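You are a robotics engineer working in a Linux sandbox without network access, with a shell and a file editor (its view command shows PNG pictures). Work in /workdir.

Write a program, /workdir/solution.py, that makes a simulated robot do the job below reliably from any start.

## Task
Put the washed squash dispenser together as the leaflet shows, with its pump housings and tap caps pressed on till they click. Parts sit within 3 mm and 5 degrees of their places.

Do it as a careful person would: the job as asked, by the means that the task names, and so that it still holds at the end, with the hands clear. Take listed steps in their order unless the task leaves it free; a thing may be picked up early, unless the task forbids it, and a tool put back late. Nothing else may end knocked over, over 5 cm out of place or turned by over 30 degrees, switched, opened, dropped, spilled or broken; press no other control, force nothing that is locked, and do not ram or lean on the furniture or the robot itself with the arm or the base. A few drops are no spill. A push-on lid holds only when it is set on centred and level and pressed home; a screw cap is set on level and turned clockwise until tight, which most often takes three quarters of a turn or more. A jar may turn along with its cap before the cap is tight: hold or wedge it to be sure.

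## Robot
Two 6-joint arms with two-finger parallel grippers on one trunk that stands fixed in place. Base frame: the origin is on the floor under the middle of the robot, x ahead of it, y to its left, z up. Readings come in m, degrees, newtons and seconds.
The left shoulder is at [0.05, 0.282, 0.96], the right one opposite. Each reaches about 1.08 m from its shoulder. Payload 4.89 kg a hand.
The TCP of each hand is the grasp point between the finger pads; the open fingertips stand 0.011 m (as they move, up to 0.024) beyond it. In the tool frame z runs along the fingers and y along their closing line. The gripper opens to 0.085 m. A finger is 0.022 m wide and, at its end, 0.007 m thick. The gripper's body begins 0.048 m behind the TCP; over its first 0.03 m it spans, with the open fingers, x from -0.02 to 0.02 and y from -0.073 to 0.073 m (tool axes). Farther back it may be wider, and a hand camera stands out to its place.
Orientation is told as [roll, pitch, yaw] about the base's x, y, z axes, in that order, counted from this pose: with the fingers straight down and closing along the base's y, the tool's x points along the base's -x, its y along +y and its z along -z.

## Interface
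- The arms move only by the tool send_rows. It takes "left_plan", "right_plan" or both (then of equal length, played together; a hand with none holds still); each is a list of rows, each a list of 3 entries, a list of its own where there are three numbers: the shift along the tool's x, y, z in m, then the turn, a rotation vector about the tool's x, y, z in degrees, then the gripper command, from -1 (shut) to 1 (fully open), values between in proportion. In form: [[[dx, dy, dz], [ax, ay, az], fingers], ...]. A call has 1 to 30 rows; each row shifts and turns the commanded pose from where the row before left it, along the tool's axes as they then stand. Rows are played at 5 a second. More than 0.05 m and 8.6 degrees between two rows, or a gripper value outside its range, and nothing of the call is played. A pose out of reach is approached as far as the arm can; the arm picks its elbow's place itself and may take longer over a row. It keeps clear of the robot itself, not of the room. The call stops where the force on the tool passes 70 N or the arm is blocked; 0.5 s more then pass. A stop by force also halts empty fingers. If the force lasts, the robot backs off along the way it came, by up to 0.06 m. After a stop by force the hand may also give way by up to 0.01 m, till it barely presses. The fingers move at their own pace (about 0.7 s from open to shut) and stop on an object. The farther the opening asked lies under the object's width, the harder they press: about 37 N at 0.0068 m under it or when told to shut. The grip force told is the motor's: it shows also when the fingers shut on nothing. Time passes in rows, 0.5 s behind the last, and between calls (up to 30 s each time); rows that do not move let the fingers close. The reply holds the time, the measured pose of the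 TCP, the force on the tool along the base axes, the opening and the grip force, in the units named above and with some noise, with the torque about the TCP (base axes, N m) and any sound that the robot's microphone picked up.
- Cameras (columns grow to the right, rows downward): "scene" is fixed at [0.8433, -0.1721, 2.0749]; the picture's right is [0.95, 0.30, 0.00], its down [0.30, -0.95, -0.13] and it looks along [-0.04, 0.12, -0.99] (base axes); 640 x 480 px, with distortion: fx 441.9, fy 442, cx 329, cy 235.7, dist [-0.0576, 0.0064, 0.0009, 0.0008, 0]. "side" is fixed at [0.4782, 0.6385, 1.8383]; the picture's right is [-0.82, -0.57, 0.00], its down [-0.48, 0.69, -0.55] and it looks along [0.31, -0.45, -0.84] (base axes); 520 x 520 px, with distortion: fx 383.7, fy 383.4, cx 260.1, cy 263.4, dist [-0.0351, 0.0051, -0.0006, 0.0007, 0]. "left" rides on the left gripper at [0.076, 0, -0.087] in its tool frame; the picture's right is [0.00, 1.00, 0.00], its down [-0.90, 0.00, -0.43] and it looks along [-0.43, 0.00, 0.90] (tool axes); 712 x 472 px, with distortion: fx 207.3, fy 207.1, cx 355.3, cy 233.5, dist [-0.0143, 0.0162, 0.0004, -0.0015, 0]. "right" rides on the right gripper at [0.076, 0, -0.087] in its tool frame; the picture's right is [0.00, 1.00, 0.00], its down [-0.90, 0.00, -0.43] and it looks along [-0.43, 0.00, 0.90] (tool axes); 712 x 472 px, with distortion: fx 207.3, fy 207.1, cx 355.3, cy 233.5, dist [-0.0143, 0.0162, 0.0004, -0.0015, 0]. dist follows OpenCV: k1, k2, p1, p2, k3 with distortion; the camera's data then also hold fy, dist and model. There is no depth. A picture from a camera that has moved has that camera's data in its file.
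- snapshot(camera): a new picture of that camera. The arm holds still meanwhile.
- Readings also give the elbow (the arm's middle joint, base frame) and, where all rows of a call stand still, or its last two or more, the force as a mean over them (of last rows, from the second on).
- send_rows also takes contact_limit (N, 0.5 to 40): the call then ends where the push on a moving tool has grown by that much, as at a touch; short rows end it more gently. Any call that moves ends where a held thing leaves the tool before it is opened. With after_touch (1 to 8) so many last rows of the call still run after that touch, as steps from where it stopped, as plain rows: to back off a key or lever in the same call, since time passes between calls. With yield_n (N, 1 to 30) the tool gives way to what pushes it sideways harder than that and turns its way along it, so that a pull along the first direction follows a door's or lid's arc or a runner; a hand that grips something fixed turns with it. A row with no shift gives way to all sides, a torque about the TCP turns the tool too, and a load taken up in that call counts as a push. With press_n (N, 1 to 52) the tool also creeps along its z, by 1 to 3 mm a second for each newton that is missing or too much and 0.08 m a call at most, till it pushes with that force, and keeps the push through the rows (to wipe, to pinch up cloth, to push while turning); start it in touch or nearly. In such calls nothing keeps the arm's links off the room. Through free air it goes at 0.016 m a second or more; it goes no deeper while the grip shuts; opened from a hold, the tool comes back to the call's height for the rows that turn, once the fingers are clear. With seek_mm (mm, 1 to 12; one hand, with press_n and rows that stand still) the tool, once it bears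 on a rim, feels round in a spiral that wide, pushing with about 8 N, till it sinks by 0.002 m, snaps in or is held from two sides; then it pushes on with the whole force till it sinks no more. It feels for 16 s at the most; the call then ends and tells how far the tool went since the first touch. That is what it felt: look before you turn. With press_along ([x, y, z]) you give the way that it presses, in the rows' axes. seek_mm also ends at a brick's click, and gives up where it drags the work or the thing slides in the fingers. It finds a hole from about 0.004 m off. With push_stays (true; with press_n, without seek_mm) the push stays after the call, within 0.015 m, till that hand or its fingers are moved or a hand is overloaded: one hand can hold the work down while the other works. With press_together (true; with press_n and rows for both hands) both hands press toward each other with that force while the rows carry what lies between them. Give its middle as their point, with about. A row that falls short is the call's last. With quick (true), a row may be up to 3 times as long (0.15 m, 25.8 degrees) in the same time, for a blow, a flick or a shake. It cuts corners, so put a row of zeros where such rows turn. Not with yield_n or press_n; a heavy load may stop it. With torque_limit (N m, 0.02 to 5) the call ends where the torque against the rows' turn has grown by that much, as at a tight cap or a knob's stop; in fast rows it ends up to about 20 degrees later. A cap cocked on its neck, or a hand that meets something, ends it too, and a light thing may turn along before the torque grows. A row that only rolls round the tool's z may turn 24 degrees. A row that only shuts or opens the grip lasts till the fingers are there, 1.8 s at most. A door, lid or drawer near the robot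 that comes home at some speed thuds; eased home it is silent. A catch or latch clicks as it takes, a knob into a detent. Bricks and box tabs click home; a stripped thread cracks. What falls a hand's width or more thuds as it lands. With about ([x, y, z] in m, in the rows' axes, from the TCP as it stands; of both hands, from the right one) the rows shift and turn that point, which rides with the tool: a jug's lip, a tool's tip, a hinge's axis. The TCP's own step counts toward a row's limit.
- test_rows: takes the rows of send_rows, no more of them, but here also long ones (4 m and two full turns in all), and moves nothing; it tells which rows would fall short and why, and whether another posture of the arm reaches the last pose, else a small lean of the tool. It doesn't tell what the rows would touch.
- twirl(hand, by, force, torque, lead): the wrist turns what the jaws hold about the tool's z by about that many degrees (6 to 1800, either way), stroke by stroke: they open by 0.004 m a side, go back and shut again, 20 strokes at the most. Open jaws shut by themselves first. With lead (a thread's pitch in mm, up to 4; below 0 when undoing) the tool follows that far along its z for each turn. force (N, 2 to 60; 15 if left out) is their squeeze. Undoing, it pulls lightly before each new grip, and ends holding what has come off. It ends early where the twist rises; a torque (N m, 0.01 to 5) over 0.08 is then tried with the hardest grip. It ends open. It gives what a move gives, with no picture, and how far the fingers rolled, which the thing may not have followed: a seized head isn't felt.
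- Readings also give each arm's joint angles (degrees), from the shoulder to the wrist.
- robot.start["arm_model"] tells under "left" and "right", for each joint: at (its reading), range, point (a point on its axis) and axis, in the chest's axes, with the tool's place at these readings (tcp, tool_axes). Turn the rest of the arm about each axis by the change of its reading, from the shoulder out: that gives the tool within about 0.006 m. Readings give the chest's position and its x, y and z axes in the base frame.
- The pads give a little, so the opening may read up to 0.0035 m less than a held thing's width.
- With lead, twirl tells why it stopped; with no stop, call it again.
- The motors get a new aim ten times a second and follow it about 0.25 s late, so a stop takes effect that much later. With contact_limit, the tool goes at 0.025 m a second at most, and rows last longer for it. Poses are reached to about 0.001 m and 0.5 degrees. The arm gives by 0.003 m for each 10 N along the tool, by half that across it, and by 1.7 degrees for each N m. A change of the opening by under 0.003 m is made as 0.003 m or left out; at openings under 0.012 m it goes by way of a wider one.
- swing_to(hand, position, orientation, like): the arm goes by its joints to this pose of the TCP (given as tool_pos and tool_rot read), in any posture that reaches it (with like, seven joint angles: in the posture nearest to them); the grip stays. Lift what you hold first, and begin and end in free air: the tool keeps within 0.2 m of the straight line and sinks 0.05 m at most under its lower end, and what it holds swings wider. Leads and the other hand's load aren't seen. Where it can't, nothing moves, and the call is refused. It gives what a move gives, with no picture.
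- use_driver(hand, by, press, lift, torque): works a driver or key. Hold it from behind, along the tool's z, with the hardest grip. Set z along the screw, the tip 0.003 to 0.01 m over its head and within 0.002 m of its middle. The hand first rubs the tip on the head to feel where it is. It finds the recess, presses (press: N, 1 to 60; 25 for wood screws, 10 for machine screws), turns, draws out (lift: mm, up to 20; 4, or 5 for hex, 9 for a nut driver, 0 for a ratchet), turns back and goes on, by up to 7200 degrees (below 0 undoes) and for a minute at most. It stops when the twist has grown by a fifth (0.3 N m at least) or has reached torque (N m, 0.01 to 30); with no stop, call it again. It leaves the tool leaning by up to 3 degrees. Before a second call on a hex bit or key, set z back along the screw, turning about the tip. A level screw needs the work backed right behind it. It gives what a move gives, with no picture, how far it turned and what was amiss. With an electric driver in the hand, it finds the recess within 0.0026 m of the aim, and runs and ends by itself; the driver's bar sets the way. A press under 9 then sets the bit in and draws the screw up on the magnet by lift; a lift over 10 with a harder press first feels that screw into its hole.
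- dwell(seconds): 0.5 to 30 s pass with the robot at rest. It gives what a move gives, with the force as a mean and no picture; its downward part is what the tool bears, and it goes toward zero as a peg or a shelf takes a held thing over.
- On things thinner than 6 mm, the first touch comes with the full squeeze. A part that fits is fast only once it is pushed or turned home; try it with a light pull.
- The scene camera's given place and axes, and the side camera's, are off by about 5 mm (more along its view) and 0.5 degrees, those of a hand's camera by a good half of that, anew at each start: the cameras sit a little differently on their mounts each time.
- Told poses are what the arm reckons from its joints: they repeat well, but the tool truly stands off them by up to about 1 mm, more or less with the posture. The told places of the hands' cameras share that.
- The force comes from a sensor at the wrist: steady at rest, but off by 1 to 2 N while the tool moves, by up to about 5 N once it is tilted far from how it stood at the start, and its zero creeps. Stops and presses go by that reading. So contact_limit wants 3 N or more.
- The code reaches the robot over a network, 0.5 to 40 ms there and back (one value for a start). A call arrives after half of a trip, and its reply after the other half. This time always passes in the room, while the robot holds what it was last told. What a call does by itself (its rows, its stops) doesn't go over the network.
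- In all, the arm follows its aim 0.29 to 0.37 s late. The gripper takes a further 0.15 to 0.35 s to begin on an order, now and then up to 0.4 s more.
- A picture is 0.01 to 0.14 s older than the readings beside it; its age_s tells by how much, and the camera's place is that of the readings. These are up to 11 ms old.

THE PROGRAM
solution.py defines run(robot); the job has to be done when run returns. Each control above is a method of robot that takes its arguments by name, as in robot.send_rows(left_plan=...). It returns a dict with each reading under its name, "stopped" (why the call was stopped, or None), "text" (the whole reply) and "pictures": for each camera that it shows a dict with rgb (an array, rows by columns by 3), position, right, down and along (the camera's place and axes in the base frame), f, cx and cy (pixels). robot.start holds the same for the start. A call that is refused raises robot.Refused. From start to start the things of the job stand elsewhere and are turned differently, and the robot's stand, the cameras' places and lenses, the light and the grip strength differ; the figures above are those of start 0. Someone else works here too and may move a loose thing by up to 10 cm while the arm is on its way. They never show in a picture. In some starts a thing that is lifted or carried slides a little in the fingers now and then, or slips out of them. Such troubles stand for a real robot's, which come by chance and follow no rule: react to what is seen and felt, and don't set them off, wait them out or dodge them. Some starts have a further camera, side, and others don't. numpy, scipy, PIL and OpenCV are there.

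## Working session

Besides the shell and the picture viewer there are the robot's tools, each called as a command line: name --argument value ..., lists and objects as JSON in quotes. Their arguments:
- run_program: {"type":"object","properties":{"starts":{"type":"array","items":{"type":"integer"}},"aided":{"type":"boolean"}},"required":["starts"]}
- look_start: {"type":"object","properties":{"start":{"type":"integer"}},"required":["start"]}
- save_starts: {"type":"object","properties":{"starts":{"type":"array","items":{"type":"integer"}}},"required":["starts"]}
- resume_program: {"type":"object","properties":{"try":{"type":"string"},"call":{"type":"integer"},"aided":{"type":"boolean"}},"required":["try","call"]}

Start 0 reads:
clock: 0.0
left_tool_pos: [0.501, 0.2535, 1.1465]
left_tool_rot: [0.1, 0.0, 0.0]
left_wrist_force: [0.0, 0.0, 0.0]
left_torque: [0.0, 0.0, 0.0]
left_finger_gap: 0.0853
left_grip_force: 0.0
left_joint angles: [4.2, -5.4, 0.0, 94.7, 89.2, 90.1, 4.3]
left_elbow: [0.0199, 0.416, 1.383]
right_tool_pos: [0.5813, -0.1985, 1.095]
right_tool_rot: [0.0, 0.0, 0.0]
right_wrist_force: [0.0, 0.0, 0.0]
right_torque: [0.0, 0.0, 0.0]
right_finger_gap: 0.0853
right_grip_force: 0.1
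right_joint angles: [9.4, 8.3, 0.0, 88.1, 96.4, 90.0, 9.3]
right_elbow: [0.1191, -0.403, 1.381]
chest position: [-0.0, 0.0001, 0.9598]
chest axes: [[1.0, -0.0004, 0.0], [0.0004, 1.0, 0.0], [0.0, 0.0, 1.0]]
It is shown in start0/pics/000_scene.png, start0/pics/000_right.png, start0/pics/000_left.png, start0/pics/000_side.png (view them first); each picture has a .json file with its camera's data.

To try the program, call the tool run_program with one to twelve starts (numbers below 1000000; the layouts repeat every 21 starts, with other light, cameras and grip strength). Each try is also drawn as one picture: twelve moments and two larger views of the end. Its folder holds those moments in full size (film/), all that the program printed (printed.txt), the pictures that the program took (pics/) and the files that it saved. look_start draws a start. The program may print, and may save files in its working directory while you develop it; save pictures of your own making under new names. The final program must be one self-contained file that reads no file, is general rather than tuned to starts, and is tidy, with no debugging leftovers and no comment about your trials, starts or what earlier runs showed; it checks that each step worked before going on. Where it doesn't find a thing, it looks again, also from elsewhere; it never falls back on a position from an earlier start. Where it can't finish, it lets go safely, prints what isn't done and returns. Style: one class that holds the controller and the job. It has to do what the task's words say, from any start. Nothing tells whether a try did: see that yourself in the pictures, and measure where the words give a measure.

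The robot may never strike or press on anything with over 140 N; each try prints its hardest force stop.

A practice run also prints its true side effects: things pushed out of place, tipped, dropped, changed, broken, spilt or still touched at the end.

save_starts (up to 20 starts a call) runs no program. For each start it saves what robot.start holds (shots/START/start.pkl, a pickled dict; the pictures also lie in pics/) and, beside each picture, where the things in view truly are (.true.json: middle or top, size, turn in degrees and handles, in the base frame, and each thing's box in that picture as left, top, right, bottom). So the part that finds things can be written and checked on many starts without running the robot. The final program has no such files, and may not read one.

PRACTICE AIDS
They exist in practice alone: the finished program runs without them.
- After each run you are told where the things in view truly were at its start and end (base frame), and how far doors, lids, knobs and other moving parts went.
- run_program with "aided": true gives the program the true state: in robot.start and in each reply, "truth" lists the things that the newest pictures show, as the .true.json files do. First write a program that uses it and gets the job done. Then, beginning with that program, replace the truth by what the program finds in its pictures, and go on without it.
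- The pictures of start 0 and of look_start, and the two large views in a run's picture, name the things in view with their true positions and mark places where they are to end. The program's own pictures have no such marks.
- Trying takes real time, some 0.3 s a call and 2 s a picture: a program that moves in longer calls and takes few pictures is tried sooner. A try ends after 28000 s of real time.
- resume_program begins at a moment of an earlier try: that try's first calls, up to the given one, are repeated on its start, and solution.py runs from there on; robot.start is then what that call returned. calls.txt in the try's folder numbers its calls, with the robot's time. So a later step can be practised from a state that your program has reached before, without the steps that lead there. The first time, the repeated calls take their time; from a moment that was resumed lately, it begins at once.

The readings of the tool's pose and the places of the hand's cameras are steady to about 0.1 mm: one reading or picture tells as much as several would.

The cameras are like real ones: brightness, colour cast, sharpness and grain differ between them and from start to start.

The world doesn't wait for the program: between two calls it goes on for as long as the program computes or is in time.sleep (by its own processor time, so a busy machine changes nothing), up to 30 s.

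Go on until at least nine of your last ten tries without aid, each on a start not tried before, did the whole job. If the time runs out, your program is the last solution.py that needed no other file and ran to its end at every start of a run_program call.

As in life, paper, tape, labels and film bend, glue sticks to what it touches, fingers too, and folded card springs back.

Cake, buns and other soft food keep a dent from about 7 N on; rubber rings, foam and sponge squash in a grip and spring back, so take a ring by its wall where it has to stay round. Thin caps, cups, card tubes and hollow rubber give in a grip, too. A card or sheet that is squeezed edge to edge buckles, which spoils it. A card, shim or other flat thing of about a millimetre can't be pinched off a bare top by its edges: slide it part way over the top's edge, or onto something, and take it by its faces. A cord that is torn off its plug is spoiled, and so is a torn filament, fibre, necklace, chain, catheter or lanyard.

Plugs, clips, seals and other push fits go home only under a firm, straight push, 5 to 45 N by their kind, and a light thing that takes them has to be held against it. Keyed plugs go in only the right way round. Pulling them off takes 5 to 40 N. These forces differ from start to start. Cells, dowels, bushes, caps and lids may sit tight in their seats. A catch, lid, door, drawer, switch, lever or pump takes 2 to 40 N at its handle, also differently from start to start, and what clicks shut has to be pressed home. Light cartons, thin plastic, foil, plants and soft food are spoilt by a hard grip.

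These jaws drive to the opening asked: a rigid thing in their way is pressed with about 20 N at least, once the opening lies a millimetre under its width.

```bash
cd /workdir; ls -laR . | head -60; for f in start0/pics/*.json; do echo $f; cat $f; echo; done; nproc; python3 -V; pip list 2>/dev/null
```

```text
.:
total 16
drwxr-xr-x  4 agent agent 4096 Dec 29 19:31 .
drwxr-xr-x 22 root  root  4096 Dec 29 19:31 ..
drwxr-xr-x  2 agent agent 4096 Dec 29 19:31 pics
drwxr-xr-x  3 agent agent 4096 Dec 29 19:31 start0

./pics:
total 8
drwxr-xr-x 2 agent agent 4096 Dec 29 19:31 .
drwxr-xr-x 4 agent agent 4096 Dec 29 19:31 ..

./start0:
total 12
drwxr-xr-x 3 agent agent 4096 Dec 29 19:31 .
drwxr-xr-x 4 agent agent 4096 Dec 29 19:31 ..
drwxr-xr-x 2 agent agent 4096 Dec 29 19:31 pics

./start0/pics:
total 1944
drwxr-xr-x 2 agent agent   4096 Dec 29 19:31 .
drwxr-xr-x 3 agent agent   4096 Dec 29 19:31 ..
-rw-r--r-- 1 agent agent    276 Jan  1  1970 000_left.json
-rw-r--r-- 1 agent agent 543767 Jan  1  1970 000_left.png
-rw-r--r-- 1 agent agent    277 Jan  1  1970 000_right.json
-rw-r--r-- 1 agent agent 505143 Jan  1  1970 000_right.png
-rw-r--r-- 1 agent agent    274 Jan  1  1970 000_scene.json
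-rw-r--r-- 1 agent agent 469428 Jan  1  1970 000_scene.png
-rw-r--r-- 1 agent agent    277 Jan  1  1970 000_side.json
-rw-r--r-- 1 agent agent 441124 Jan  1  1970 000_side.png
start0/pics/000_left.json
{"position": [0.4255, 0.2531, 1.2319], "right": [-0.0006, 1.0, -0.0004], "down": [0.9021, 0.0007, 0.4316], "along": [0.4316, -0.0002, -0.9021], "f": 207.3, "cx": 355.3, "cy": 233.5, "fy": 207.1, "dist": [-0.0143, 0.0162, 0.0004, -0.0015, 0], "model": "radial", "age_s": 0.016}
start0/pics/000_right.json
{"position": [0.5038, -0.1991, 1.1821], "right": [-0.0006, 1.0, -0.0019], "down": [0.9024, 0.0013, 0.4309], "along": [0.4309, -0.0014, -0.9024], "f": 207.3, "cx": 355.3, "cy": 233.5, "fy": 207.1, "dist": [-0.0143, 0.0162, 0.0004, -0.0015, 0], "model": "radial", "age_s": 0.023}
start0/pics/000_scene.json
{"position": [0.8433, -0.1721, 2.0749], "right": [0.954, 0.2997, 0.0], "down": [0.2973, -0.9462, -0.1281], "along": [-0.0384, 0.1222, -0.9918], "f": 441.9, "cx": 329.0, "cy": 235.7, "fy": 442.0, "dist": [-0.0576, 0.0064, 0.0009, 0.0008, 0], "model": "radial", "age_s": 0.02}
start0/pics/000_side.json
{"position": [0.4782, 0.6385, 1.8383], "right": [-0.8223, -0.569, 0.0], "down": [-0.4757, 0.6874, -0.5488], "along": [0.3123, -0.4513, -0.8359], "f": 383.7, "cx": 260.1, "cy": 263.4, "fy": 383.4, "dist": [-0.0351, 0.0051, -0.0006, 0.0007, 0], "model": "radial", "age_s": 0.046}
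2
Python 3.13.15
```

View /workdir/start0/pics/000_scene.png

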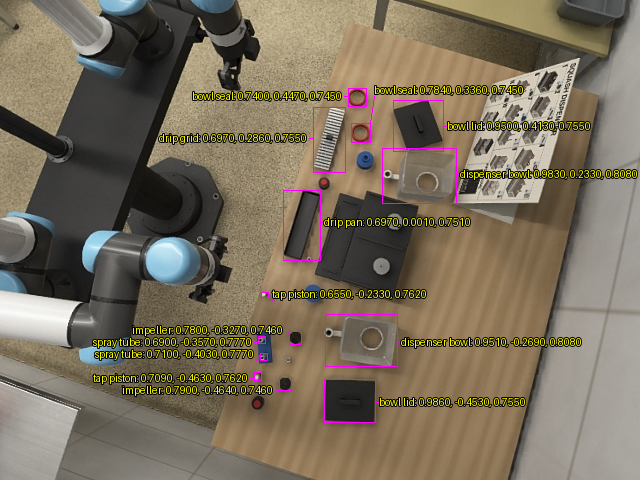

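View /workdir/start0/pics/000_side.png

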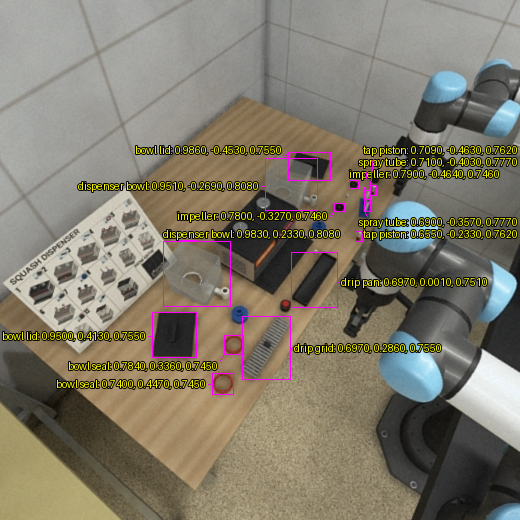

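View /workdir/start0/pics/000_left.png

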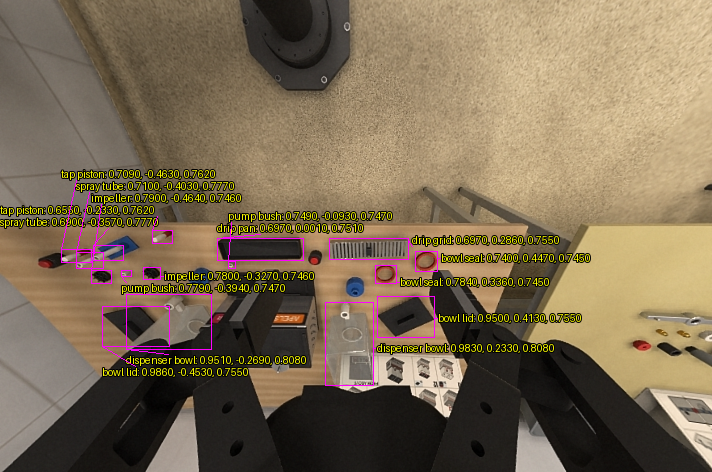

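View /workdir/start0/pics/000_right.png

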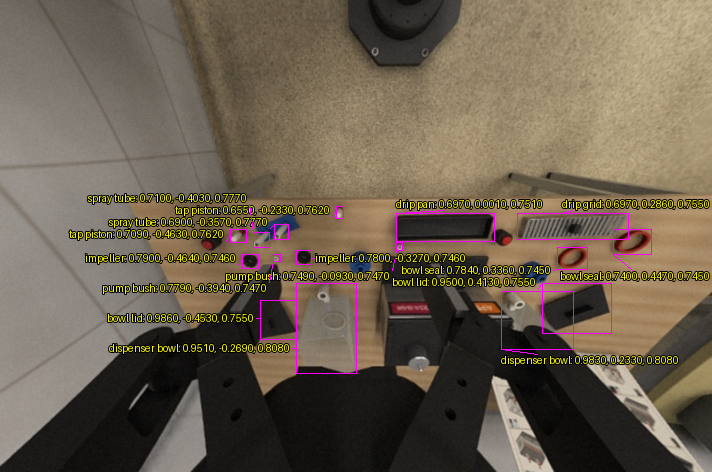

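save_starts --starts '[0,1,2,3,4,5,6,7,8,9,10,11,12,13,14,15,16,17,18,19]'

```text
shots/0: start.pkl, pics/000_scene.true.json, pics/000_right.true.json, pics/000_left.true.json, pics/000_side.true.json
shots/1: start.pkl, pics/000_scene.true.json, pics/000_right.true.json, pics/000_left.true.json, pics/000_side.true.json
shots/2: start.pkl, pics/000_scene.true.json, pics/000_right.true.json, pics/000_left.true.json, pics/000_side.true.json
shots/3: start.pkl, pics/000_scene.true.json, pics/000_right.true.json, pics/000_left.true.json, pics/000_side.true.json
shots/4: start.pkl, pics/000_scene.true.json, pics/000_right.true.json, pics/000_left.true.json, pics/000_side.true.json
shots/5: start.pkl, pics/000_scene.true.json, pics/000_right.true.json, pics/000_left.true.json, pics/000_side.true.json
shots/6: start.pkl, pics/000_scene.true.json, pics/000_right.true.json, pics/000_left.true.json, pics/000_side.true.json
shots/7: start.pkl, pics/000_scene.true.json, pics/000_right.true.json, pics/000_left.true.json, pics/000_side.true.json
shots/8: start.pkl, pics/000_scene.true.json, pics/000_right.true.json, pics/000_left.true.json, pics/000_side.true.json
shots/9: start.pkl, pics/000_scene.true.json, pics/000_right.true.json, pics/000_left.true.json, pics/000_side.true.json
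shots/10: start.pkl, pics/000_scene.true.json, pics/000_right.true.json, pics/000_left.true.json, pics/000_side.true.json
shots/11: start.pkl, pics/000_scene.true.json, pics/000_right.true.json, pics/000_left.true.json, pics/000_side.true.json
shots/12: start.pkl, pics/000_scene.true.json, pics/000_right.true.json, pics/000_left.true.json, pics/000_side.true.json
shots/13: start.pkl, pics/000_scene.true.json, pics/000_right.true.json, pics/000_left.true.json, pics/000_side.true.json
shots/14: start.pkl, pics/000_scene.true.json, pics/000_right.true.json, pics/000_left.true.json, pics/000_side.true.json
shots/15: start.pkl, pics/000_scene.true.json, pics/000_right.true.json, pics/000_left.true.json, pics/000_side.true.json
shots/16: start.pkl, pics/000_scene.true.json, pics/000_right.true.json, pics/000_left.true.json, pics/000_side.true.json
shots/17: start.pkl, pics/000_scene.true.json, pics/000_right.true.json, pics/000_left.true.json, pics/000_side.true.json
shots/18: start.pkl, pics/000_scene.true.json, pics/000_right.true.json, pics/000_left.true.json, pics/000_side.true.json
shots/19: start.pkl, pics/000_scene.true.json, pics/000_right.true.json, pics/000_left.true.json, pics/000_side.true.json
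```

look_start --start 1

```text
clock: 0.0
left_tool_pos: [0.6123, 0.199, 1.0943]
left_tool_rot: [0.0, 0.0, -0.1]
left_wrist_force: [0.0, 0.0, 0.0]
left_torque: [0.0, 0.0, 0.0]
left_finger_gap: 0.0852
left_grip_force: 0.1
left_joint angles: [8.8, 12.1, 0.0, 83.6, 95.7, 90.0, 8.7]
left_elbow: [0.1471, 0.3989, 1.3749]
right_tool_pos: [0.5375, -0.2525, 1.1066]
right_tool_rot: [0.0, 0.0, -0.1]
right_wrist_force: [0.0, 0.0, 0.0]
right_torque: [0.0, 0.0, 0.0]
right_finger_gap: 0.0852
right_grip_force: 0.2
right_joint angles: [4.0, -0.3, 0.0, 95.6, 95.3, 90.0, 4.1]
right_elbow: [0.0571, -0.4129, 1.385]
chest position: [-0.0001, 0.0, 0.9599]
chest axes: [[1.0, -0.0004, 0.0], [0.0004, 1.0, 0.0], [0.0, 0.0, 1.0]]
pictures: runs/002_start1/pics/000_scene.png, runs/002_start1/pics/000_right.png, runs/002_start1/pics/000_left.png, runs/002_start1/pics/000_side.png
```

```bash
cd /workdir; ls shots/0 shots/0/pics; for c in scene right left side; do echo $c; cat shots/0/pics/000_$c.true.json; echo; done; python3 -c "
import pickle
d=pickle.load(open('shots/0/start.pkl','rb'))
for k,v in d.items():
    if k=='pictures':
        for c,p in v.items(): print(c,{a:(b.shape if hasattr(b,'shape') else b) for a,b in p.items()})
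    else: print(k,repr(v))
"; python3 -c "
import numpy,scipy,cv2,PIL;print(numpy.__version__,scipy.__version__,cv2.__version__,PIL.__version__)"; free -g; python3 -c "import matplotlib"; python3 -c "import torch";python3 -c "import mujoco"; which gcc
```

```text
shots/0:
pics
start.pkl

shots/0/pics:
000_left.json
000_left.png
000_left.true.json
000_right.json
000_right.png
000_right.true.json
000_scene.json
000_scene.png
000_scene.true.json
000_side.json
000_side.png
000_side.true.json
scene
{"time_s": 0.0, "things": [{"name": "drip pan", "centre": [0.697, 0.001, 0.751], "size": [0.21, 0.056, 0.022], "yaw": -89.0, "tilt": 0, "foot_top_z": [0.74, 0.762], "box": [283, 190, 320, 260]}, {"name": "drip grid", "centre": [0.697, 0.286, 0.755], "size": [0.201, 0.047, 0.031], "yaw": -88.0, "tilt": 0, "foot_top_z": [0.74, 0.771], "box": [313, 107, 345, 172]}, {"name": "bowl seal", "centre": [0.74, 0.447, 0.745], "size": [0.058, 0.058, 0.01], "yaw": 0.0, "tilt": 0, "foot_top_z": [0.74, 0.75], "box": [348, 88, 366, 106]}, {"name": "pump bush", "centre": [0.749, -0.093, 0.747], "size": [0.012, 0.012, 0.014], "yaw": -74.0, "tilt": 0, "foot_top_z": [0.74, 0.754]}, {"name": "impeller", "centre": [0.78, -0.327, 0.746], "size": [0.036, 0.034, 0.012], "yaw": -125.0, "tilt": 0, "foot_top_z": [0.74, 0.752], "box": [289, 331, 301, 344]}, {"name": "spray tube", "centre": [0.69, -0.357, 0.777], "size": [0.012, 0.012, 0.064], "yaw": -67.0, "tilt": 0, "foot_top_z": [0.745, 0.809], "box": [258, 336, 265, 343]}, {"name": "dispenser bowl", "centre": [0.983, 0.233, 0.808], "size": [0.114, 0.19, 0.135], "yaw": -81.0, "tilt": 0, "foot_top_z": [0.74, 0.875], "box": [382, 148, 456, 203]}, {"name": "tap piston", "centre": [0.655, -0.233, 0.762], "size": [0.014, 0.014, 0.045], "yaw": -1.0, "tilt": 0, "foot_top_z":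 [0.74, 0.785], "box": [261, 292, 268, 297]}, {"name": "bowl lid", "centre": [0.95, 0.413, 0.755], "size": [0.118, 0.144, 0.03], "yaw": -146.0, "tilt": 0, "foot_top_z": [0.74, 0.77], "box": [393, 100, 443, 151]}, {"name": "bowl seal", "centre": [0.784, 0.336, 0.745], "size": [0.058, 0.058, 0.01], "yaw": 158.0, "tilt": 0, "foot_top_z": [0.74, 0.75], "box": [351, 123, 370, 142]}, {"name": "pump bush", "centre": [0.779, -0.394, 0.747], "size": [0.012, 0.012, 0.014], "yaw": -89.0, "tilt": 0, "foot_top_z": [0.74, 0.754]}, {"name": "impeller", "centre": [0.79, -0.464, 0.746], "size": [0.036, 0.034, 0.012], "yaw": 54.0, "tilt": 0, "foot_top_z": [0.74, 0.752], "box": [279, 377, 291, 390]}, {"name": "spray tube", "centre": [0.71, -0.403, 0.777], "size": [0.012, 0.012, 0.064], "yaw": -67.0, "tilt": 0, "foot_top_z": [0.745, 0.809], "box": [260, 353, 267, 360]}, {"name": "dispenser bowl", "centre": [0.951, -0.269, 0.808], "size": [0.114, 0.19, 0.135], "yaw": -81.0, "tilt": 0, "foot_top_z": [0.74, 0.875], "box": [325, 314, 397, 366]}, {"name": "tap piston", "centre": [0.709, -0.463, 0.762], "size": [0.014, 0.014, 0.045], "yaw": -37.0, "tilt": 0, "foot_top_z": [0.74, 0.785], "box": [254, 372, 261, 380]}, {"name": "bowl lid", "centre": [0.986, -0.453, 0.755], "size": [0.118, 0.144, 0.03], "yaw": -76.0, "tilt": 0, "foot_top_z": [0.74, 0.77], "box": [324, 379, 375, 422]}]}
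right
{"time_s": 0.0, "things": [{"name": "drip pan", "centre": [0.697, 0.001, 0.751], "size": [0.21, 0.056, 0.022], "yaw": -89.0, "tilt": 0, "foot_top_z": [0.74, 0.762], "box": [396, 213, 494, 241]}, {"name": "drip grid", "centre": [0.697, 0.286, 0.755], "size": [0.201, 0.047, 0.031], "yaw": -88.0, "tilt": 0, "foot_top_z": [0.74, 0.771], "box": [517, 213, 628, 239]}, {"name": "bowl seal", "centre": [0.74, 0.447, 0.745], "size": [0.058, 0.058, 0.01], "yaw": 0.0, "tilt": 0, "foot_top_z": [0.74, 0.75], "box": [613, 229, 651, 254]}, {"name": "pump bush", "centre": [0.749, -0.093, 0.747], "size": [0.012, 0.012, 0.014], "yaw": -74.0, "tilt": 0, "foot_top_z": [0.74, 0.754], "box": [396, 242, 402, 250]}, {"name": "impeller", "centre": [0.78, -0.327, 0.746], "size": [0.036, 0.034, 0.012], "yaw": -125.0, "tilt": 0, "foot_top_z": [0.74, 0.752], "box": [296, 250, 311, 264]}, {"name": "spray tube", "centre": [0.69, -0.357, 0.777], "size": [0.012, 0.012, 0.064], "yaw": -67.0, "tilt": 0, "foot_top_z": [0.745, 0.809], "box": [274, 224, 288, 239]}, {"name": "dispenser bowl", "centre": [0.983, 0.233, 0.808], "size": [0.114, 0.19, 0.135], "yaw": -81.0, "tilt": 0, "foot_top_z": [0.74, 0.875], "box": [501, 291, 573, 349]}, {"name": "tap piston", "centre": [0.655, -0.233, 0.762], "size": [0.014, 0.014, 0.045], "yaw": -1.0, "tilt": 0, "foot_top_z": [0.74, 0.785], "box": [336, 206, 343, 218]}, {"name": "bowl lid", "centre": [0.95, 0.413, 0.755], "size": [0.118, 0.144, 0.03], "yaw": -146.0, "tilt": 0, "foot_top_z": [0.74, 0.77], "box": [542, 283, 611, 333]}, {"name": "bowl seal", "centre": [0.784, 0.336, 0.745], "size": [0.058, 0.058, 0.01], "yaw": 158.0, "tilt": 0, "foot_top_z": [0.74, 0.75], "box": [557, 247, 587, 269]}, {"name": "pump bush", "centre": [0.779, -0.394, 0.747], "size": [0.012,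 0.012, 0.014], "yaw": -89.0, "tilt": 0, "foot_top_z": [0.74, 0.754], "box": [273, 254, 280, 261]}, {"name": "impeller", "centre": [0.79, -0.464, 0.746], "size": [0.036, 0.034, 0.012], "yaw": 54.0, "tilt": 0, "foot_top_z": [0.74, 0.752], "box": [242, 254, 258, 268]}, {"name": "spray tube", "centre": [0.71, -0.403, 0.777], "size": [0.012, 0.012, 0.064], "yaw": -67.0, "tilt": 0, "foot_top_z": [0.745, 0.809], "box": [253, 232, 269, 247]}, {"name": "dispenser bowl", "centre": [0.951, -0.269, 0.808], "size": [0.114, 0.19, 0.135], "yaw": -81.0, "tilt": 0, "foot_top_z": [0.74, 0.875], "box": [296, 283, 356, 373]}, {"name": "tap piston", "centre": [0.709, -0.463, 0.762], "size": [0.014, 0.014, 0.045], "yaw": -37.0, "tilt": 0, "foot_top_z": [0.74, 0.785], "box": [230, 229, 246, 242]}, {"name": "bowl lid", "centre": [0.986, -0.453, 0.755], "size": [0.118, 0.144, 0.03], "yaw": -76.0, "tilt": 0, "foot_top_z": [0.74, 0.77], "box": [260, 300, 296, 339]}]}
left
{"time_s": 0.0, "things": [{"name": "drip pan", "centre": [0.697, 0.001, 0.751], "size": [0.21, 0.056, 0.022], "yaw": -89.0, "tilt": 0, "foot_top_z": [0.74, 0.762], "box": [217, 238, 303, 260]}, {"name": "drip grid", "centre": [0.697, 0.286, 0.755], "size": [0.201, 0.047, 0.031], "yaw": -88.0, "tilt": 0, "foot_top_z": [0.74, 0.771], "box": [329, 238, 408, 259]}, {"name": "bowl seal", "centre": [0.74, 0.447, 0.745], "size": [0.058, 0.058, 0.01], "yaw": 0.0, "tilt": 0, "foot_top_z": [0.74, 0.75], "box": [415, 251, 437, 271]}, {"name": "pump bush", "centre": [0.749, -0.093, 0.747], "size": [0.012, 0.012, 0.014], "yaw": -74.0, "tilt": 0, "foot_top_z": [0.74, 0.754], "box": [228, 261, 235, 268]}, {"name": "impeller", "centre": [0.78, -0.327, 0.746], "size": [0.036, 0.034, 0.012], "yaw": -125.0, "tilt": 0, "foot_top_z": [0.74, 0.752],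 "box": [143, 267, 160, 279]}, {"name": "spray tube", "centre": [0.69, -0.357, 0.777], "size": [0.012, 0.012, 0.064], "yaw": -67.0, "tilt": 0, "foot_top_z": [0.745, 0.809], "box": [93, 245, 123, 260]}, {"name": "dispenser bowl", "centre": [0.983, 0.233, 0.808], "size": [0.114, 0.19, 0.135], "yaw": -81.0, "tilt": 0, "foot_top_z": [0.74, 0.875], "box": [325, 302, 373, 385]}, {"name": "tap piston", "centre": [0.655, -0.233, 0.762], "size": [0.014, 0.014, 0.045], "yaw": -1.0, "tilt": 0, "foot_top_z": [0.74, 0.785], "box": [152, 230, 172, 243]}, {"name": "bowl lid", "centre": [0.95, 0.413, 0.755], "size": [0.118, 0.144, 0.03], "yaw": -146.0, "tilt": 0, "foot_top_z": [0.74, 0.77], "box": [377, 296, 434, 337]}, {"name": "bowl seal", "centre": [0.784, 0.336, 0.745], "size": [0.058, 0.058, 0.01], "yaw": 158.0, "tilt": 0, "foot_top_z": [0.74, 0.75], "box": [375, 265, 396, 283]}, {"name": "pump bush", "centre": [0.779, -0.394, 0.747], "size": [0.012, 0.012, 0.014], "yaw": -89.0, "tilt": 0, "foot_top_z": [0.74, 0.754], "box": [121, 270, 131, 276]}, {"name": "impeller", "centre": [0.79, -0.464, 0.746], "size": [0.036, 0.034, 0.012], "yaw": 54.0, "tilt": 0, "foot_top_z": [0.74, 0.752], "box": [91, 270, 111, 283]}, {"name": "spray tube", "centre": [0.71, -0.403, 0.777], "size": [0.012, 0.012, 0.064], "yaw": -67.0, "tilt": 0, "foot_top_z": [0.745, 0.809], "box": [76, 252, 103, 268]}, {"name": "dispenser bowl", "centre": [0.951, -0.269, 0.808], "size": [0.114, 0.19, 0.135], "yaw": -81.0, "tilt": 0, "foot_top_z": [0.74, 0.875], "box": [126, 294, 211, 349]}, {"name": "tap piston", "centre": [0.709, -0.463, 0.762], "size": [0.014, 0.014, 0.045], "yaw": -37.0, "tilt": 0, "foot_top_z": [0.74, 0.785], "box": [61, 249, 91, 262]}, {"name": "bowl lid", "centre": [0.986, -0.453, 0.755], "size": [0.118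, 0.144, 0.03], "yaw": -76.0, "tilt": 0, "foot_top_z": [0.74, 0.77], "box": [102, 306, 169, 346]}]}
side
{"time_s": 0.0, "things": [{"name": "drip pan", "centre": [0.697, 0.001, 0.751], "size": [0.21, 0.056, 0.022], "yaw": -89.0, "tilt": 0, "foot_top_z": [0.74, 0.762], "box": [291, 252, 337, 307]}, {"name": "drip grid", "centre": [0.697, 0.286, 0.755], "size": [0.201, 0.047, 0.031], "yaw": -88.0, "tilt": 0, "foot_top_z": [0.74, 0.771], "box": [242, 316, 290, 379]}, {"name": "bowl seal", "centre": [0.74, 0.447, 0.745], "size": [0.058, 0.058, 0.01], "yaw": 0.0, "tilt": 0, "foot_top_z": [0.74, 0.75], "box": [212, 373, 233, 394]}, {"name": "pump bush", "centre": [0.749, -0.093, 0.747], "size": [0.012, 0.012, 0.014], "yaw": -74.0, "tilt": 0, "foot_top_z": [0.74, 0.754]}, {"name": "impeller", "centre": [0.78, -0.327, 0.746], "size": [0.036, 0.034, 0.012], "yaw": -125.0, "tilt": 0, "foot_top_z": [0.74, 0.752], "box": [334, 203, 344, 211]}, {"name": "spray tube", "centre": [0.69, -0.357, 0.777], "size": [0.012, 0.012, 0.064], "yaw": -67.0, "tilt": 0, "foot_top_z": [0.745, 0.809], "box": [364, 199, 370, 211]}, {"name": "dispenser bowl", "centre": [0.983, 0.233, 0.808], "size": [0.114, 0.19, 0.135], "yaw": -81.0, "tilt": 0, "foot_top_z": [0.74, 0.875], "box": [163, 241, 230, 306]}, {"name": "tap piston", "centre": [0.655, -0.233, 0.762], "size": [0.014, 0.014, 0.045], "yaw": -1.0, "tilt": 0, "foot_top_z": [0.74, 0.785], "box": [355, 231, 362, 241]}, {"name": "bowl lid", "centre": [0.95, 0.413, 0.755], "size": [0.118, 0.144, 0.03], "yaw": -146.0, "tilt": 0, "foot_top_z": [0.74, 0.77], "box": [152, 312, 196, 357]}, {"name": "bowl seal", "centre": [0.784, 0.336, 0.745], "size": [0.058, 0.058, 0.01], "yaw": 158.0, "tilt": 0, "foot_top_z": [0.74, 0.75], "box": [224, 335, 243, 354]}, {"name":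 "pump bush", "centre": [0.779, -0.394, 0.747], "size": [0.012, 0.012, 0.014], "yaw": -89.0, "tilt": 0, "foot_top_z": [0.74, 0.754]}, {"name": "impeller", "centre": [0.79, -0.464, 0.746], "size": [0.036, 0.034, 0.012], "yaw": 54.0, "tilt": 0, "foot_top_z": [0.74, 0.752], "box": [349, 180, 358, 188]}, {"name": "spray tube", "centre": [0.71, -0.403, 0.777], "size": [0.012, 0.012, 0.064], "yaw": -67.0, "tilt": 0, "foot_top_z": [0.745, 0.809], "box": [364, 190, 370, 202]}, {"name": "dispenser bowl", "centre": [0.951, -0.269, 0.808], "size": [0.114, 0.19, 0.135], "yaw": -81.0, "tilt": 0, "foot_top_z": [0.74, 0.875], "box": [265, 158, 317, 210]}, {"name": "tap piston", "centre": [0.709, -0.463, 0.762], "size": [0.014, 0.014, 0.045], "yaw": -37.0, "tilt": 0, "foot_top_z": [0.74, 0.785], "box": [370, 185, 376, 195]}, {"name": "bowl lid", "centre": [0.986, -0.453, 0.755], "size": [0.118, 0.144, 0.03], "yaw": -76.0, "tilt": 0, "foot_top_z": [0.74, 0.77], "box": [288, 152, 330, 180]}]}
stopped None
text 'clock: 0.0\nleft_tool_pos: [0.501, 0.2535, 1.1465]\nleft_tool_rot: [0.1, 0.0, 0.0]\nleft_wrist_force: [0.0, 0.0, 0.0]\nleft_torque: [0.0, 0.0, 0.0]\nleft_finger_gap: 0.0853\nleft_grip_force: 0.0\nleft_joint angles: [4.2, -5.4, 0.0, 94.7, 89.2, 90.1, 4.3]\nleft_elbow: [0.0199, 0.416, 1.383]\nright_tool_pos: [0.5813, -0.1985, 1.095]\nright_tool_rot: [0.0, 0.0, 0.0]\nright_wrist_force: [0.0, 0.0, 0.0]\nright_torque: [0.0, 0.0, 0.0]\nright_finger_gap: 0.0853\nright_grip_force: 0.1\nright_joint angles: [9.4, 8.3, 0.0, 88.1, 96.4, 90.0, 9.3]\nright_elbow: [0.1191, -0.403, 1.381]\nchest position: [-0.0, 0.0001, 0.9598]\nchest axes: [[1.0, -0.0004, 0.0], [0.0004, 1.0, 0.0], [0.0, 0.0, 1.0]]'
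clock 0.0
left_tool_pos [0.501, 0.2535, 1.1465]
left_tool_rot [0.1, 0.0, 0.0]
left_wrist_force [0.0, 0.0, 0.0]
left_torque [0.0, 0.0, 0.0]
left_finger_gap 0.0853
left_grip_force 0.0
left_joint angles [4.2, -5.4, 0.0, 94.7, 89.2, 90.1, 4.3]
left_elbow [0.0199, 0.416, 1.383]
right_tool_pos [0.5813, -0.1985, 1.095]
right_tool_rot [0.0, 0.0, 0.0]
right_wrist_force [0.0, 0.0, 0.0]
right_torque [0.0, 0.0, 0.0]
right_finger_gap 0.0853
right_grip_force 0.1
right_joint angles [9.4, 8.3, 0.0, 88.1, 96.4, 90.0, 9.3]
right_elbow [0.1191, -0.403, 1.381]
chest position [-0.0, 0.0001, 0.9598]
chest axes [[1.0, -0.0004, 0.0], [0.0004, 1.0, 0.0], [0.0, 0.0, 1.0]]
scene {'position': (3,), 'right': (3,), 'down': (3,), 'along': (3,), 'f': 441.9, 'cx': 329.0, 'cy': 235.7, 'fy': 442.0, 'dist': (5,), 'model': 'radial', 'age_s': 0.02, 'rgb': (480, 640, 3)}
right {'position': (3,), 'right': (3,), 'down': (3,), 'along': (3,), 'f': 207.3, 'cx': 355.3, 'cy': 233.5, 'fy': 207.1, 'dist': (5,), 'model': 'radial', 'age_s': 0.023, 'rgb': (472, 712, 3)}
left {'position': (3,), 'right': (3,), 'down': (3,), 'along': (3,), 'f': 207.3, 'cx': 355.3, 'cy': 233.5, 'fy': 207.1, 'dist': (5,), 'model': 'radial', 'age_s': 0.016, 'rgb': (472, 712, 3)}
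side {'position': (3,), 'right': (3,), 'down': (3,), 'along': (3,), 'f': 383.7, 'cx': 260.1, 'cy': 263.4, 'fy': 383.4, 'dist': (5,), 'model': 'radial', 'age_s': 0.046, 'rgb': (520, 520, 3)}
arm_model {'left': {'at': [4.2, -5.43, 0.0, 94.66, 89.22, 90.1, 4.25], 'range': [[-170.0, 170.0], [-95.0, 112.0], [0.0, 0.0], [2.0, 164.0], [-66.0, 273.0], [-170.0, 170.0], [-175.0, 175.0]], 'point': [[0.06, 0.42, 0.0], [0.0499, 0.2824, 0.0], [0.0499, 0.2824, 0.0], [0.0194, 0.416, 0.4231], [0.4103, 0.3873, 0.4283], [0.401, 0.2606, 0.4283], [0.5008, 0.2535, 0.3283]], 'axis': [[0.0, 0.0, -1.0], [0.0732, 0.9973, 0.0], [0.0, 0.0, 0.0], [0.0732, 0.9973, 0.0], [-0.0732, -0.9973, 0.0], [0.9973, -0.0732, -0.0001], [0.0, -0.0018, 1.0]], 'slides': [False, False, False, False, False, False, False], 'tcp': [0.5008, 0.2537, 0.1863], 'tool_axes': [[-1.0, -0.0009, 0.0], [-0.0009, 1.0, 0.0018], [0.0, 0.0018, -1.0]]}, 'right': {'at': [9.35, 8.25, 0.0, 88.13, 96.36, 89.97, 9.32], 'range': [[-170.0, 170.0], [-95.0, 112.0], [0.0, 0.0], [2.0, 164.0], [-66.0, 273.0], [-170.0, 170.0], [-175.0, 175.0]], 'point': [[0.06, -0.42, 0.0], [0.0376, -0.2838, 0.0], [0.0376, -0.2838, 0.0], [0.119, -0.4032, 0.4206], [0.5034, -0.3399, 0.377], [0.4828, -0.2146, 0.377], [0.5814, -0.1983, 0.277]], 'axis': [[0.0, 0.0, 1.0], [-0.1625, 0.9867, 0.0], [0.0, 0.0, 0.0], [-0.1625, 0.9867, 0.0], [0.1625, -0.9867, 0.0], [-0.9867, -0.1625, 0.0004], [-0.0005, 0.0004, -1.0]], 'slides': [False, False, False, False, False, False, False], 'tcp': [0.5813, -0.1982, 0.1349], 'tool_axes': [[-1.0, -0.0006, 0.0005], [-0.0006, 1.0, 0.0004], [-0.0005, 0.0004, -1.0]]}}
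2.3.5 1.16.1 4.12.0 12.3.0
               total        used        free      shared  buff/cache   available
Mem:               3           0           3           0           0           3
Swap:              0           0           0Traceback (most recent call last):
  File "<string>", line 1, in <module>
    import matplotlib
ModuleNotFoundError: No module named 'matplotlib'
Traceback (most recent call last):
  File "<string>", line 1, in <module>
    import torch
ModuleNotFoundError: No module named 'torch'
which: no gcc in (/usr/local/sbin:/usr/local/bin:/usr/sbin:/usr/bin:/sbin:/bin)
```

View /workdir/runs/002_start1/pics/000_scene.png

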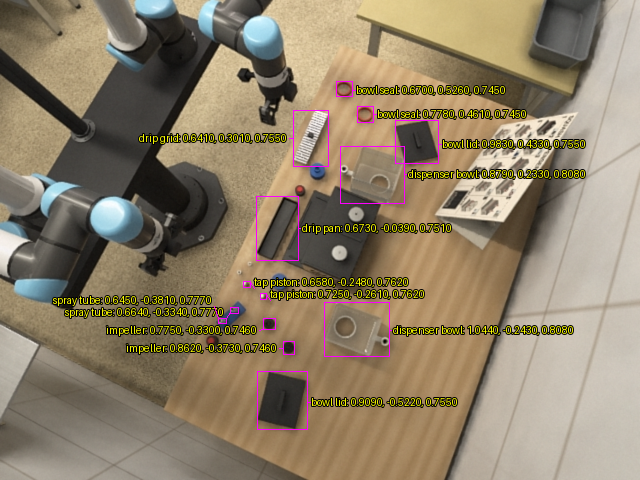

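```bash
cd /workdir; mkdir -p dev; cat > dev/mont.py <<'E'
import sys,cv2,numpy as np
def mont(ims,cols,out,scale=1):
    ims=[cv2.resize(i,None,fx=scale,fy=scale,interpolation=cv2.INTER_CUBIC if scale>1 else cv2.INTER_AREA) for i in ims]
    h=max(i.shape[0] for i in ims); w=max(i.shape[1] for i in ims)
    rows=(len(ims)+cols-1)//cols
    M=np.zeros((rows*h,cols*w,3),np.uint8)
    for k,i in enumerate(ims):
        if i.ndim==2: i=cv2.cvtColor(i,cv2.COLOR_GRAY2BGR)
        M[k//cols*h:k//cols*h+i.shape[0],k%cols*w:k%cols*w+i.shape[1]]=i
    cv2.imwrite(out,M)
if __name__=='__main__':
    mont([cv2.imread(f) for f in sys.argv[4:]],int(sys.argv[2]),sys.argv[1],float(sys.argv[3]))
E
python3 dev/mont.py /tmp/m.png 3 1 shots/{2,3,4,5,6,7,8,9,10}/pics/000_scene.png
python3 - <<'E'
import json,glob,pickle
for s in range(20):
    d=pickle.load(open(f'shots/{s}/start.pkl','rb'))
    names={}
    for c in d['pictures']:
        for t in json.load(open(f'shots/{s}/pics/000_{c}.true.json'))['things']:
            names[(t['name'],tuple(t['centre']))]=t
    print(s,[ (c,p['rgb'].shape[:2],round(p['f'])) for c,p in d['pictures'].items()],len(names),set(n for n,_ in names)-{'drip pan','drip grid','bowl seal','pump bush','impeller','spray tube','dispenser bowl','tap piston','bowl lid'}, d['pictures']['scene']['position'])
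E
```

```text
0 [('scene', (480, 640), 442), ('right', (472, 712), 207), ('left', (472, 712), 207), ('side', (520, 520), 384)] 16 set() [ 0.8433 -0.1721  2.0749]
1 [('scene', (480, 640), 422), ('right', (472, 712), 207), ('left', (472, 712), 207), ('side', (520, 520), 394)] 16 set() [ 0.963  -0.279   2.0978]
2 [('scene', (480, 640), 437), ('right', (472, 712), 207), ('left', (472, 712), 207), ('side', (520, 520), 388)] 16 set() [0.4889 0.3845 2.0188]
3 [('scene', (480, 640), 441), ('right', (472, 712), 207), ('left', (472, 712), 207), ('side', (520, 520), 532)] 16 set() [0.587  0.2433 1.9944]
4 [('scene', (480, 640), 432), ('right', (472, 712), 207), ('left', (472, 712), 207), ('side', (520, 520), 435)] 16 set() [ 0.7212 -0.0192  2.0362]
5 [('scene', (480, 640), 435), ('right', (472, 712), 207), ('left', (472, 712), 207), ('side', (520, 520), 559)] 16 set() [0.468  0.2959 2.0154]
6 [('scene', (480, 640), 346), ('right', (472, 712), 207), ('left', (472, 712), 207), ('side', (520, 520), 362)] 16 set() [ 0.5708 -0.3681  1.9919]
7 [('scene', (480, 640), 501), ('right', (472, 712), 207), ('left', (472, 712), 207), ('side', (520, 520), 418)] 16 set() [ 0.525  -0.097   2.0351]
8 [('scene', (480, 640), 495), ('right', (472, 712), 207), ('left', (472, 712), 207), ('side', (520, 520), 670)] 16 set() [0.9242 0.106  2.0922]
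9 [('scene', (480, 640), 477), ('right', (472, 712), 207), ('left', (472, 712), 207), ('side', (520, 520), 530)] 16 set() [ 0.4876 -0.2093  2.0578]
10 [('scene', (480, 640), 480), ('right', (472, 712), 207), ('left', (472, 712), 207), ('side', (520, 520), 472)] 16 set() [0.4825 0.3239 2.0033]
11 [('scene', (480, 640), 506), ('right', (472, 712), 207), ('left', (472, 712), 207), ('side', (520, 520), 411)] 16 set() [0.5334 0.2446 2.036 ]
12 [('scene', (480, 640), 466), ('right', (472, 712), 207), ('left', (472, 712), 207), ('side', (520, 520), 411)] 16 set() [0.4466 0.2173 2.0294]
13 [('scene', (480, 640), 398), ('right', (472, 712), 207), ('left', (472, 712), 207), ('side', (520, 520), 386)] 16 set() [ 0.6051 -0.3051  2.0277]
14 [('scene', (480, 640), 483), ('right', (472, 712), 207), ('left', (472, 712), 207), ('side', (520, 520), 408)] 16 set() [ 0.4636 -0.0612  2.0453]
15 [('scene', (480, 640), 527), ('right', (472, 712), 207), ('left', (472, 712), 207), ('side', (520, 520), 670)] 16 set() [0.5247 0.2828 2.0024]
16 [('scene', (480, 640), 481), ('right', (472, 712), 207), ('left', (472, 712), 207), ('side', (520, 520), 421)] 16 set() [0.4889 0.1834 2.0126]
17 [('scene', (480, 640), 491), ('right', (472, 712), 207), ('left', (472, 712), 207), ('side', (520, 520), 462)] 16 set() [0.4936 0.125  1.9904]
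18 [('scene', (480, 640), 435), ('right', (472, 712), 207), ('left', (472, 712), 207), ('side', (520, 520), 623)] 16 set() [0.5706 0.0552 2.0203]
19 [('scene', (480, 640), 438), ('right', (472, 712), 207), ('left', (472, 712), 207), ('side', (520, 520), 503)] 16 set() [0.5702 0.399  2.0235]
```

View /tmp/m.png

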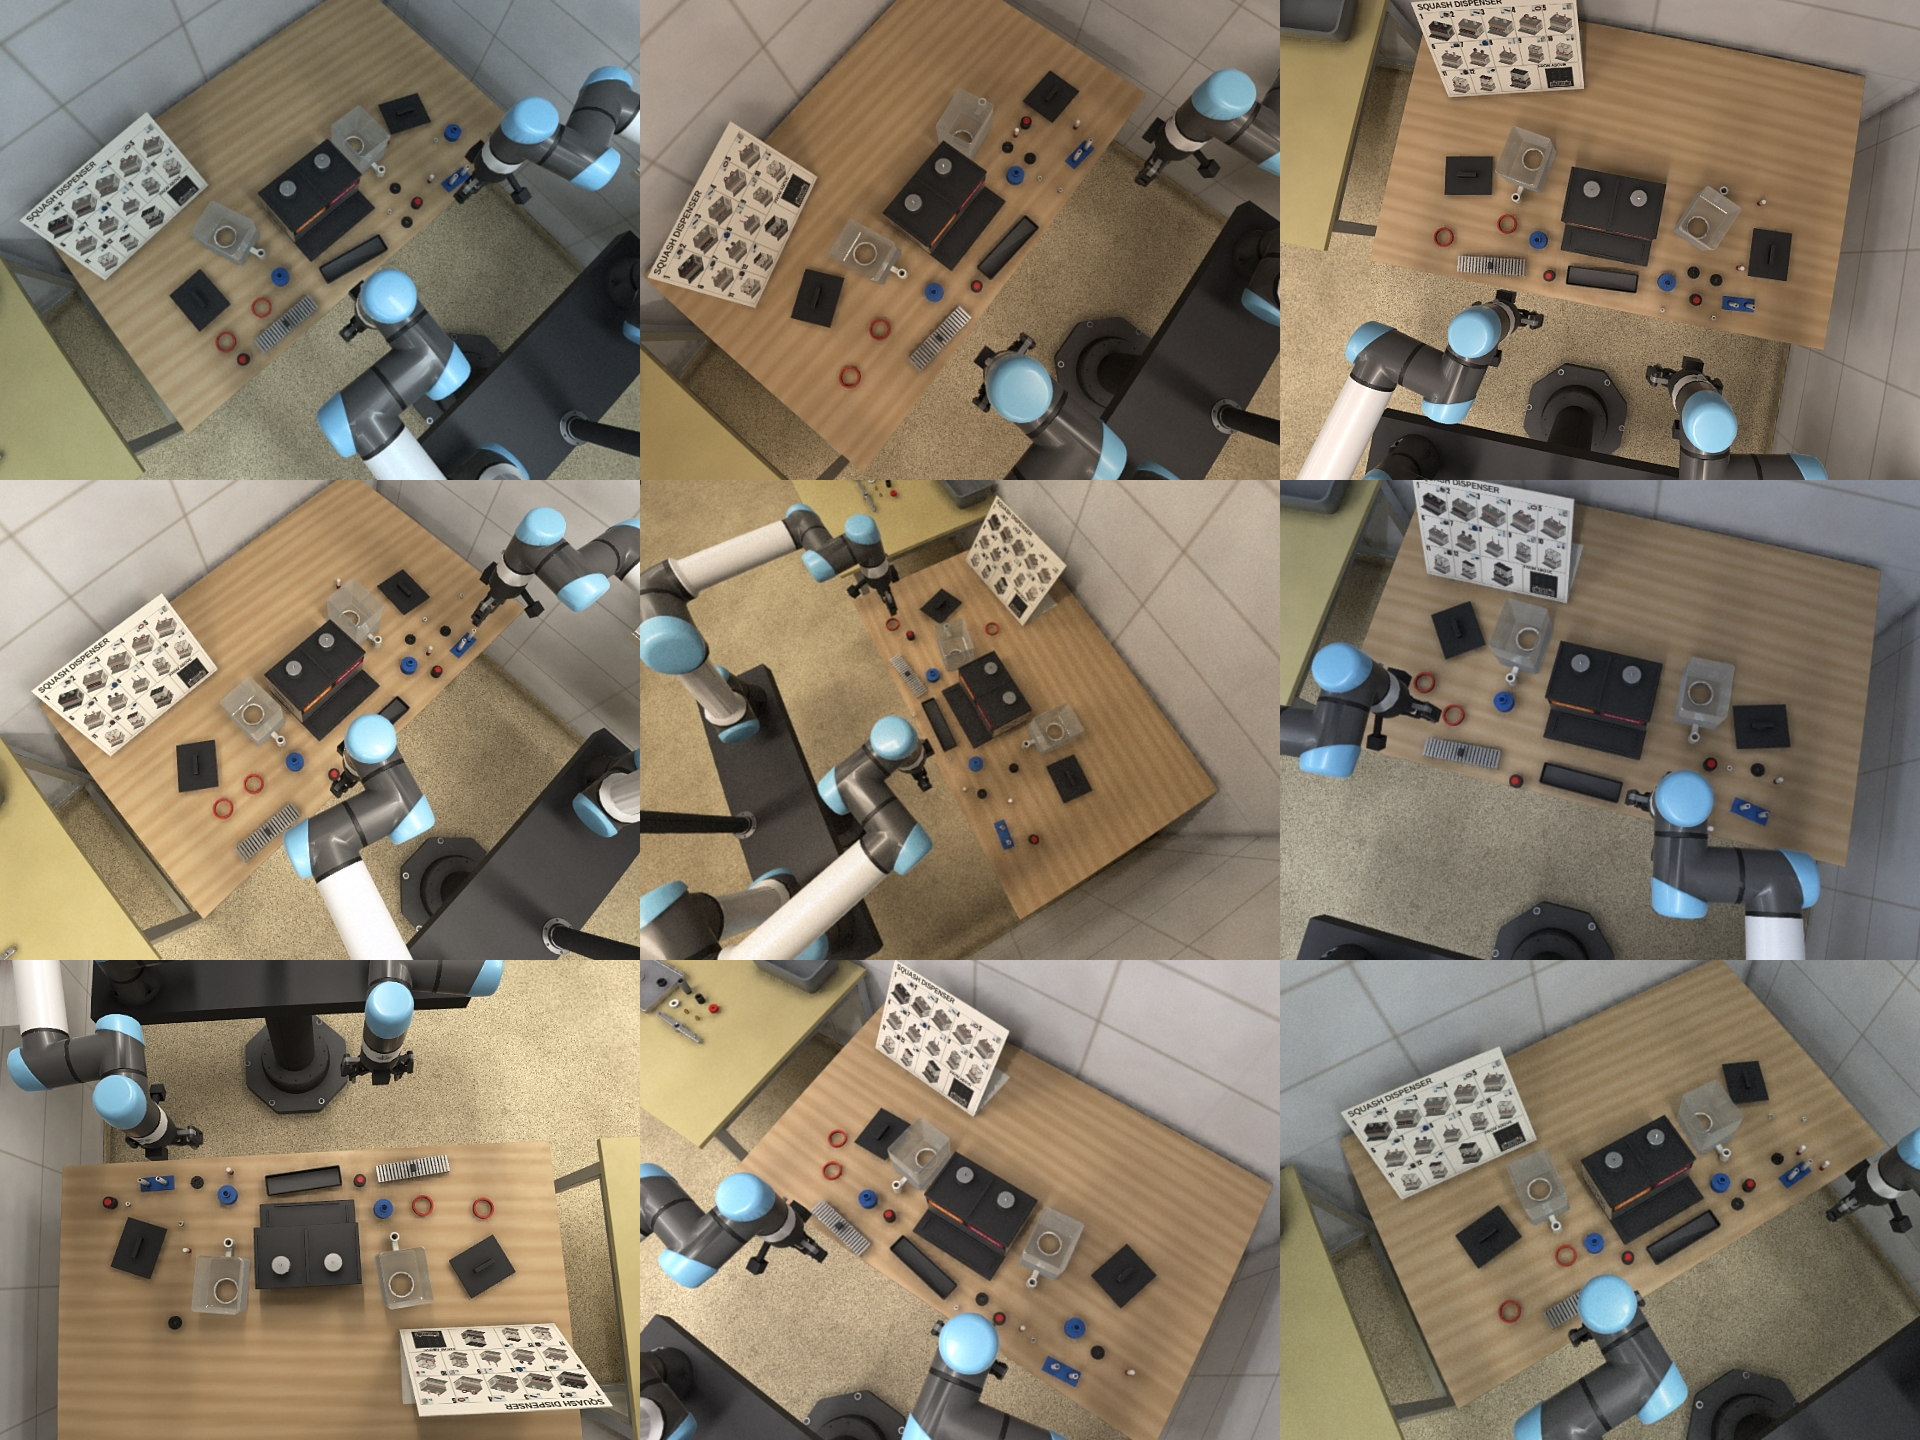

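```bash
cd /workdir; cat > dev/geo.py <<'E'
import json,pickle,cv2,numpy as np
def load(path):
    """path without extension"""
    d=json.load(open(path+'.json')); d['rgb']=cv2.imread(path+'.png')[:,:,::-1].copy()
    for k in ('position','right','down','along','dist'): d[k]=np.array(d[k],float)
    return d
def KR(p):
    K=np.array([[p['f'],0,p['cx']],[0,p['fy'],p['cy']],[0,0,1.]])
    R=np.array([p['right'],p['down'],p['along']]); U,_,V=np.linalg.svd(R)
    return K,U@V
def proj(p,X):
    K,R=KR(p); X=np.asarray(X,float).reshape(-1,3)
    return cv2.projectPoints(X,cv2.Rodrigues(R)[0],-R@p['position'],K,p['dist'])[0].reshape(-1,2)
def ray(p,uv):
    K,R=KR(p); n=cv2.undistortPoints(np.asarray(uv,float).reshape(-1,1,2),K,p['dist']).reshape(-1,2)
    d=np.c_[n,np.ones(len(n))]@R
    return d/np.linalg.norm(d,axis=1,keepdims=True)
def onz(p,uv,z):
    d=ray(p,uv); return p['position']+d*((z-p['position'][2])/d[:,2])[:,None]
def tri(obs):
    A=np.zeros((3,3));b=np.zeros(3)
    for p,uv in obs:
        d=ray(p,uv)[0];M=np.eye(3)-np.outer(d,d);A+=M;b+=M@p['position']
    return np.linalg.solve(A,b)
E
cd dev; python3 - <<'E'
from geo import *
a=load('../shots/0/pics/000_scene');b=load('../shots/0/pics/000_side')
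for u,v in [((579,59),(2,272)),((541,202),(132,191)),((457,196),(176,258)),((491,90),(80,352))]:
    print(tri([(a,u),(b,v)]))
print(onz(a,[(381,266),(395,221)],0.85), onz(a,[(355,24),(213,443),(597,97),(507,479)],0.74))
E
python3 mont.py /tmp/m.png 2 2 ../shots/0/pics/000_scene.png ../shots/0/pics/000_side.png
```

```text
[1.28448006 0.59185523 1.03766457]
[1.27117182 0.19347204 0.99992654]
[1.11821994 0.21308253 0.7857048 ]
[1.15489638 0.61253993 0.72728176]
[[ 0.95877879 -0.05873792  0.85      ]
 [ 0.96031785  0.07416907  0.85      ]] [[ 0.66215035  0.68952254  0.74      ]
 [ 0.65114091 -0.69024592  0.74      ]
 [ 1.48872391  0.69050088  0.74      ]
 [ 1.49946906 -0.53318061  0.74      ]]
```

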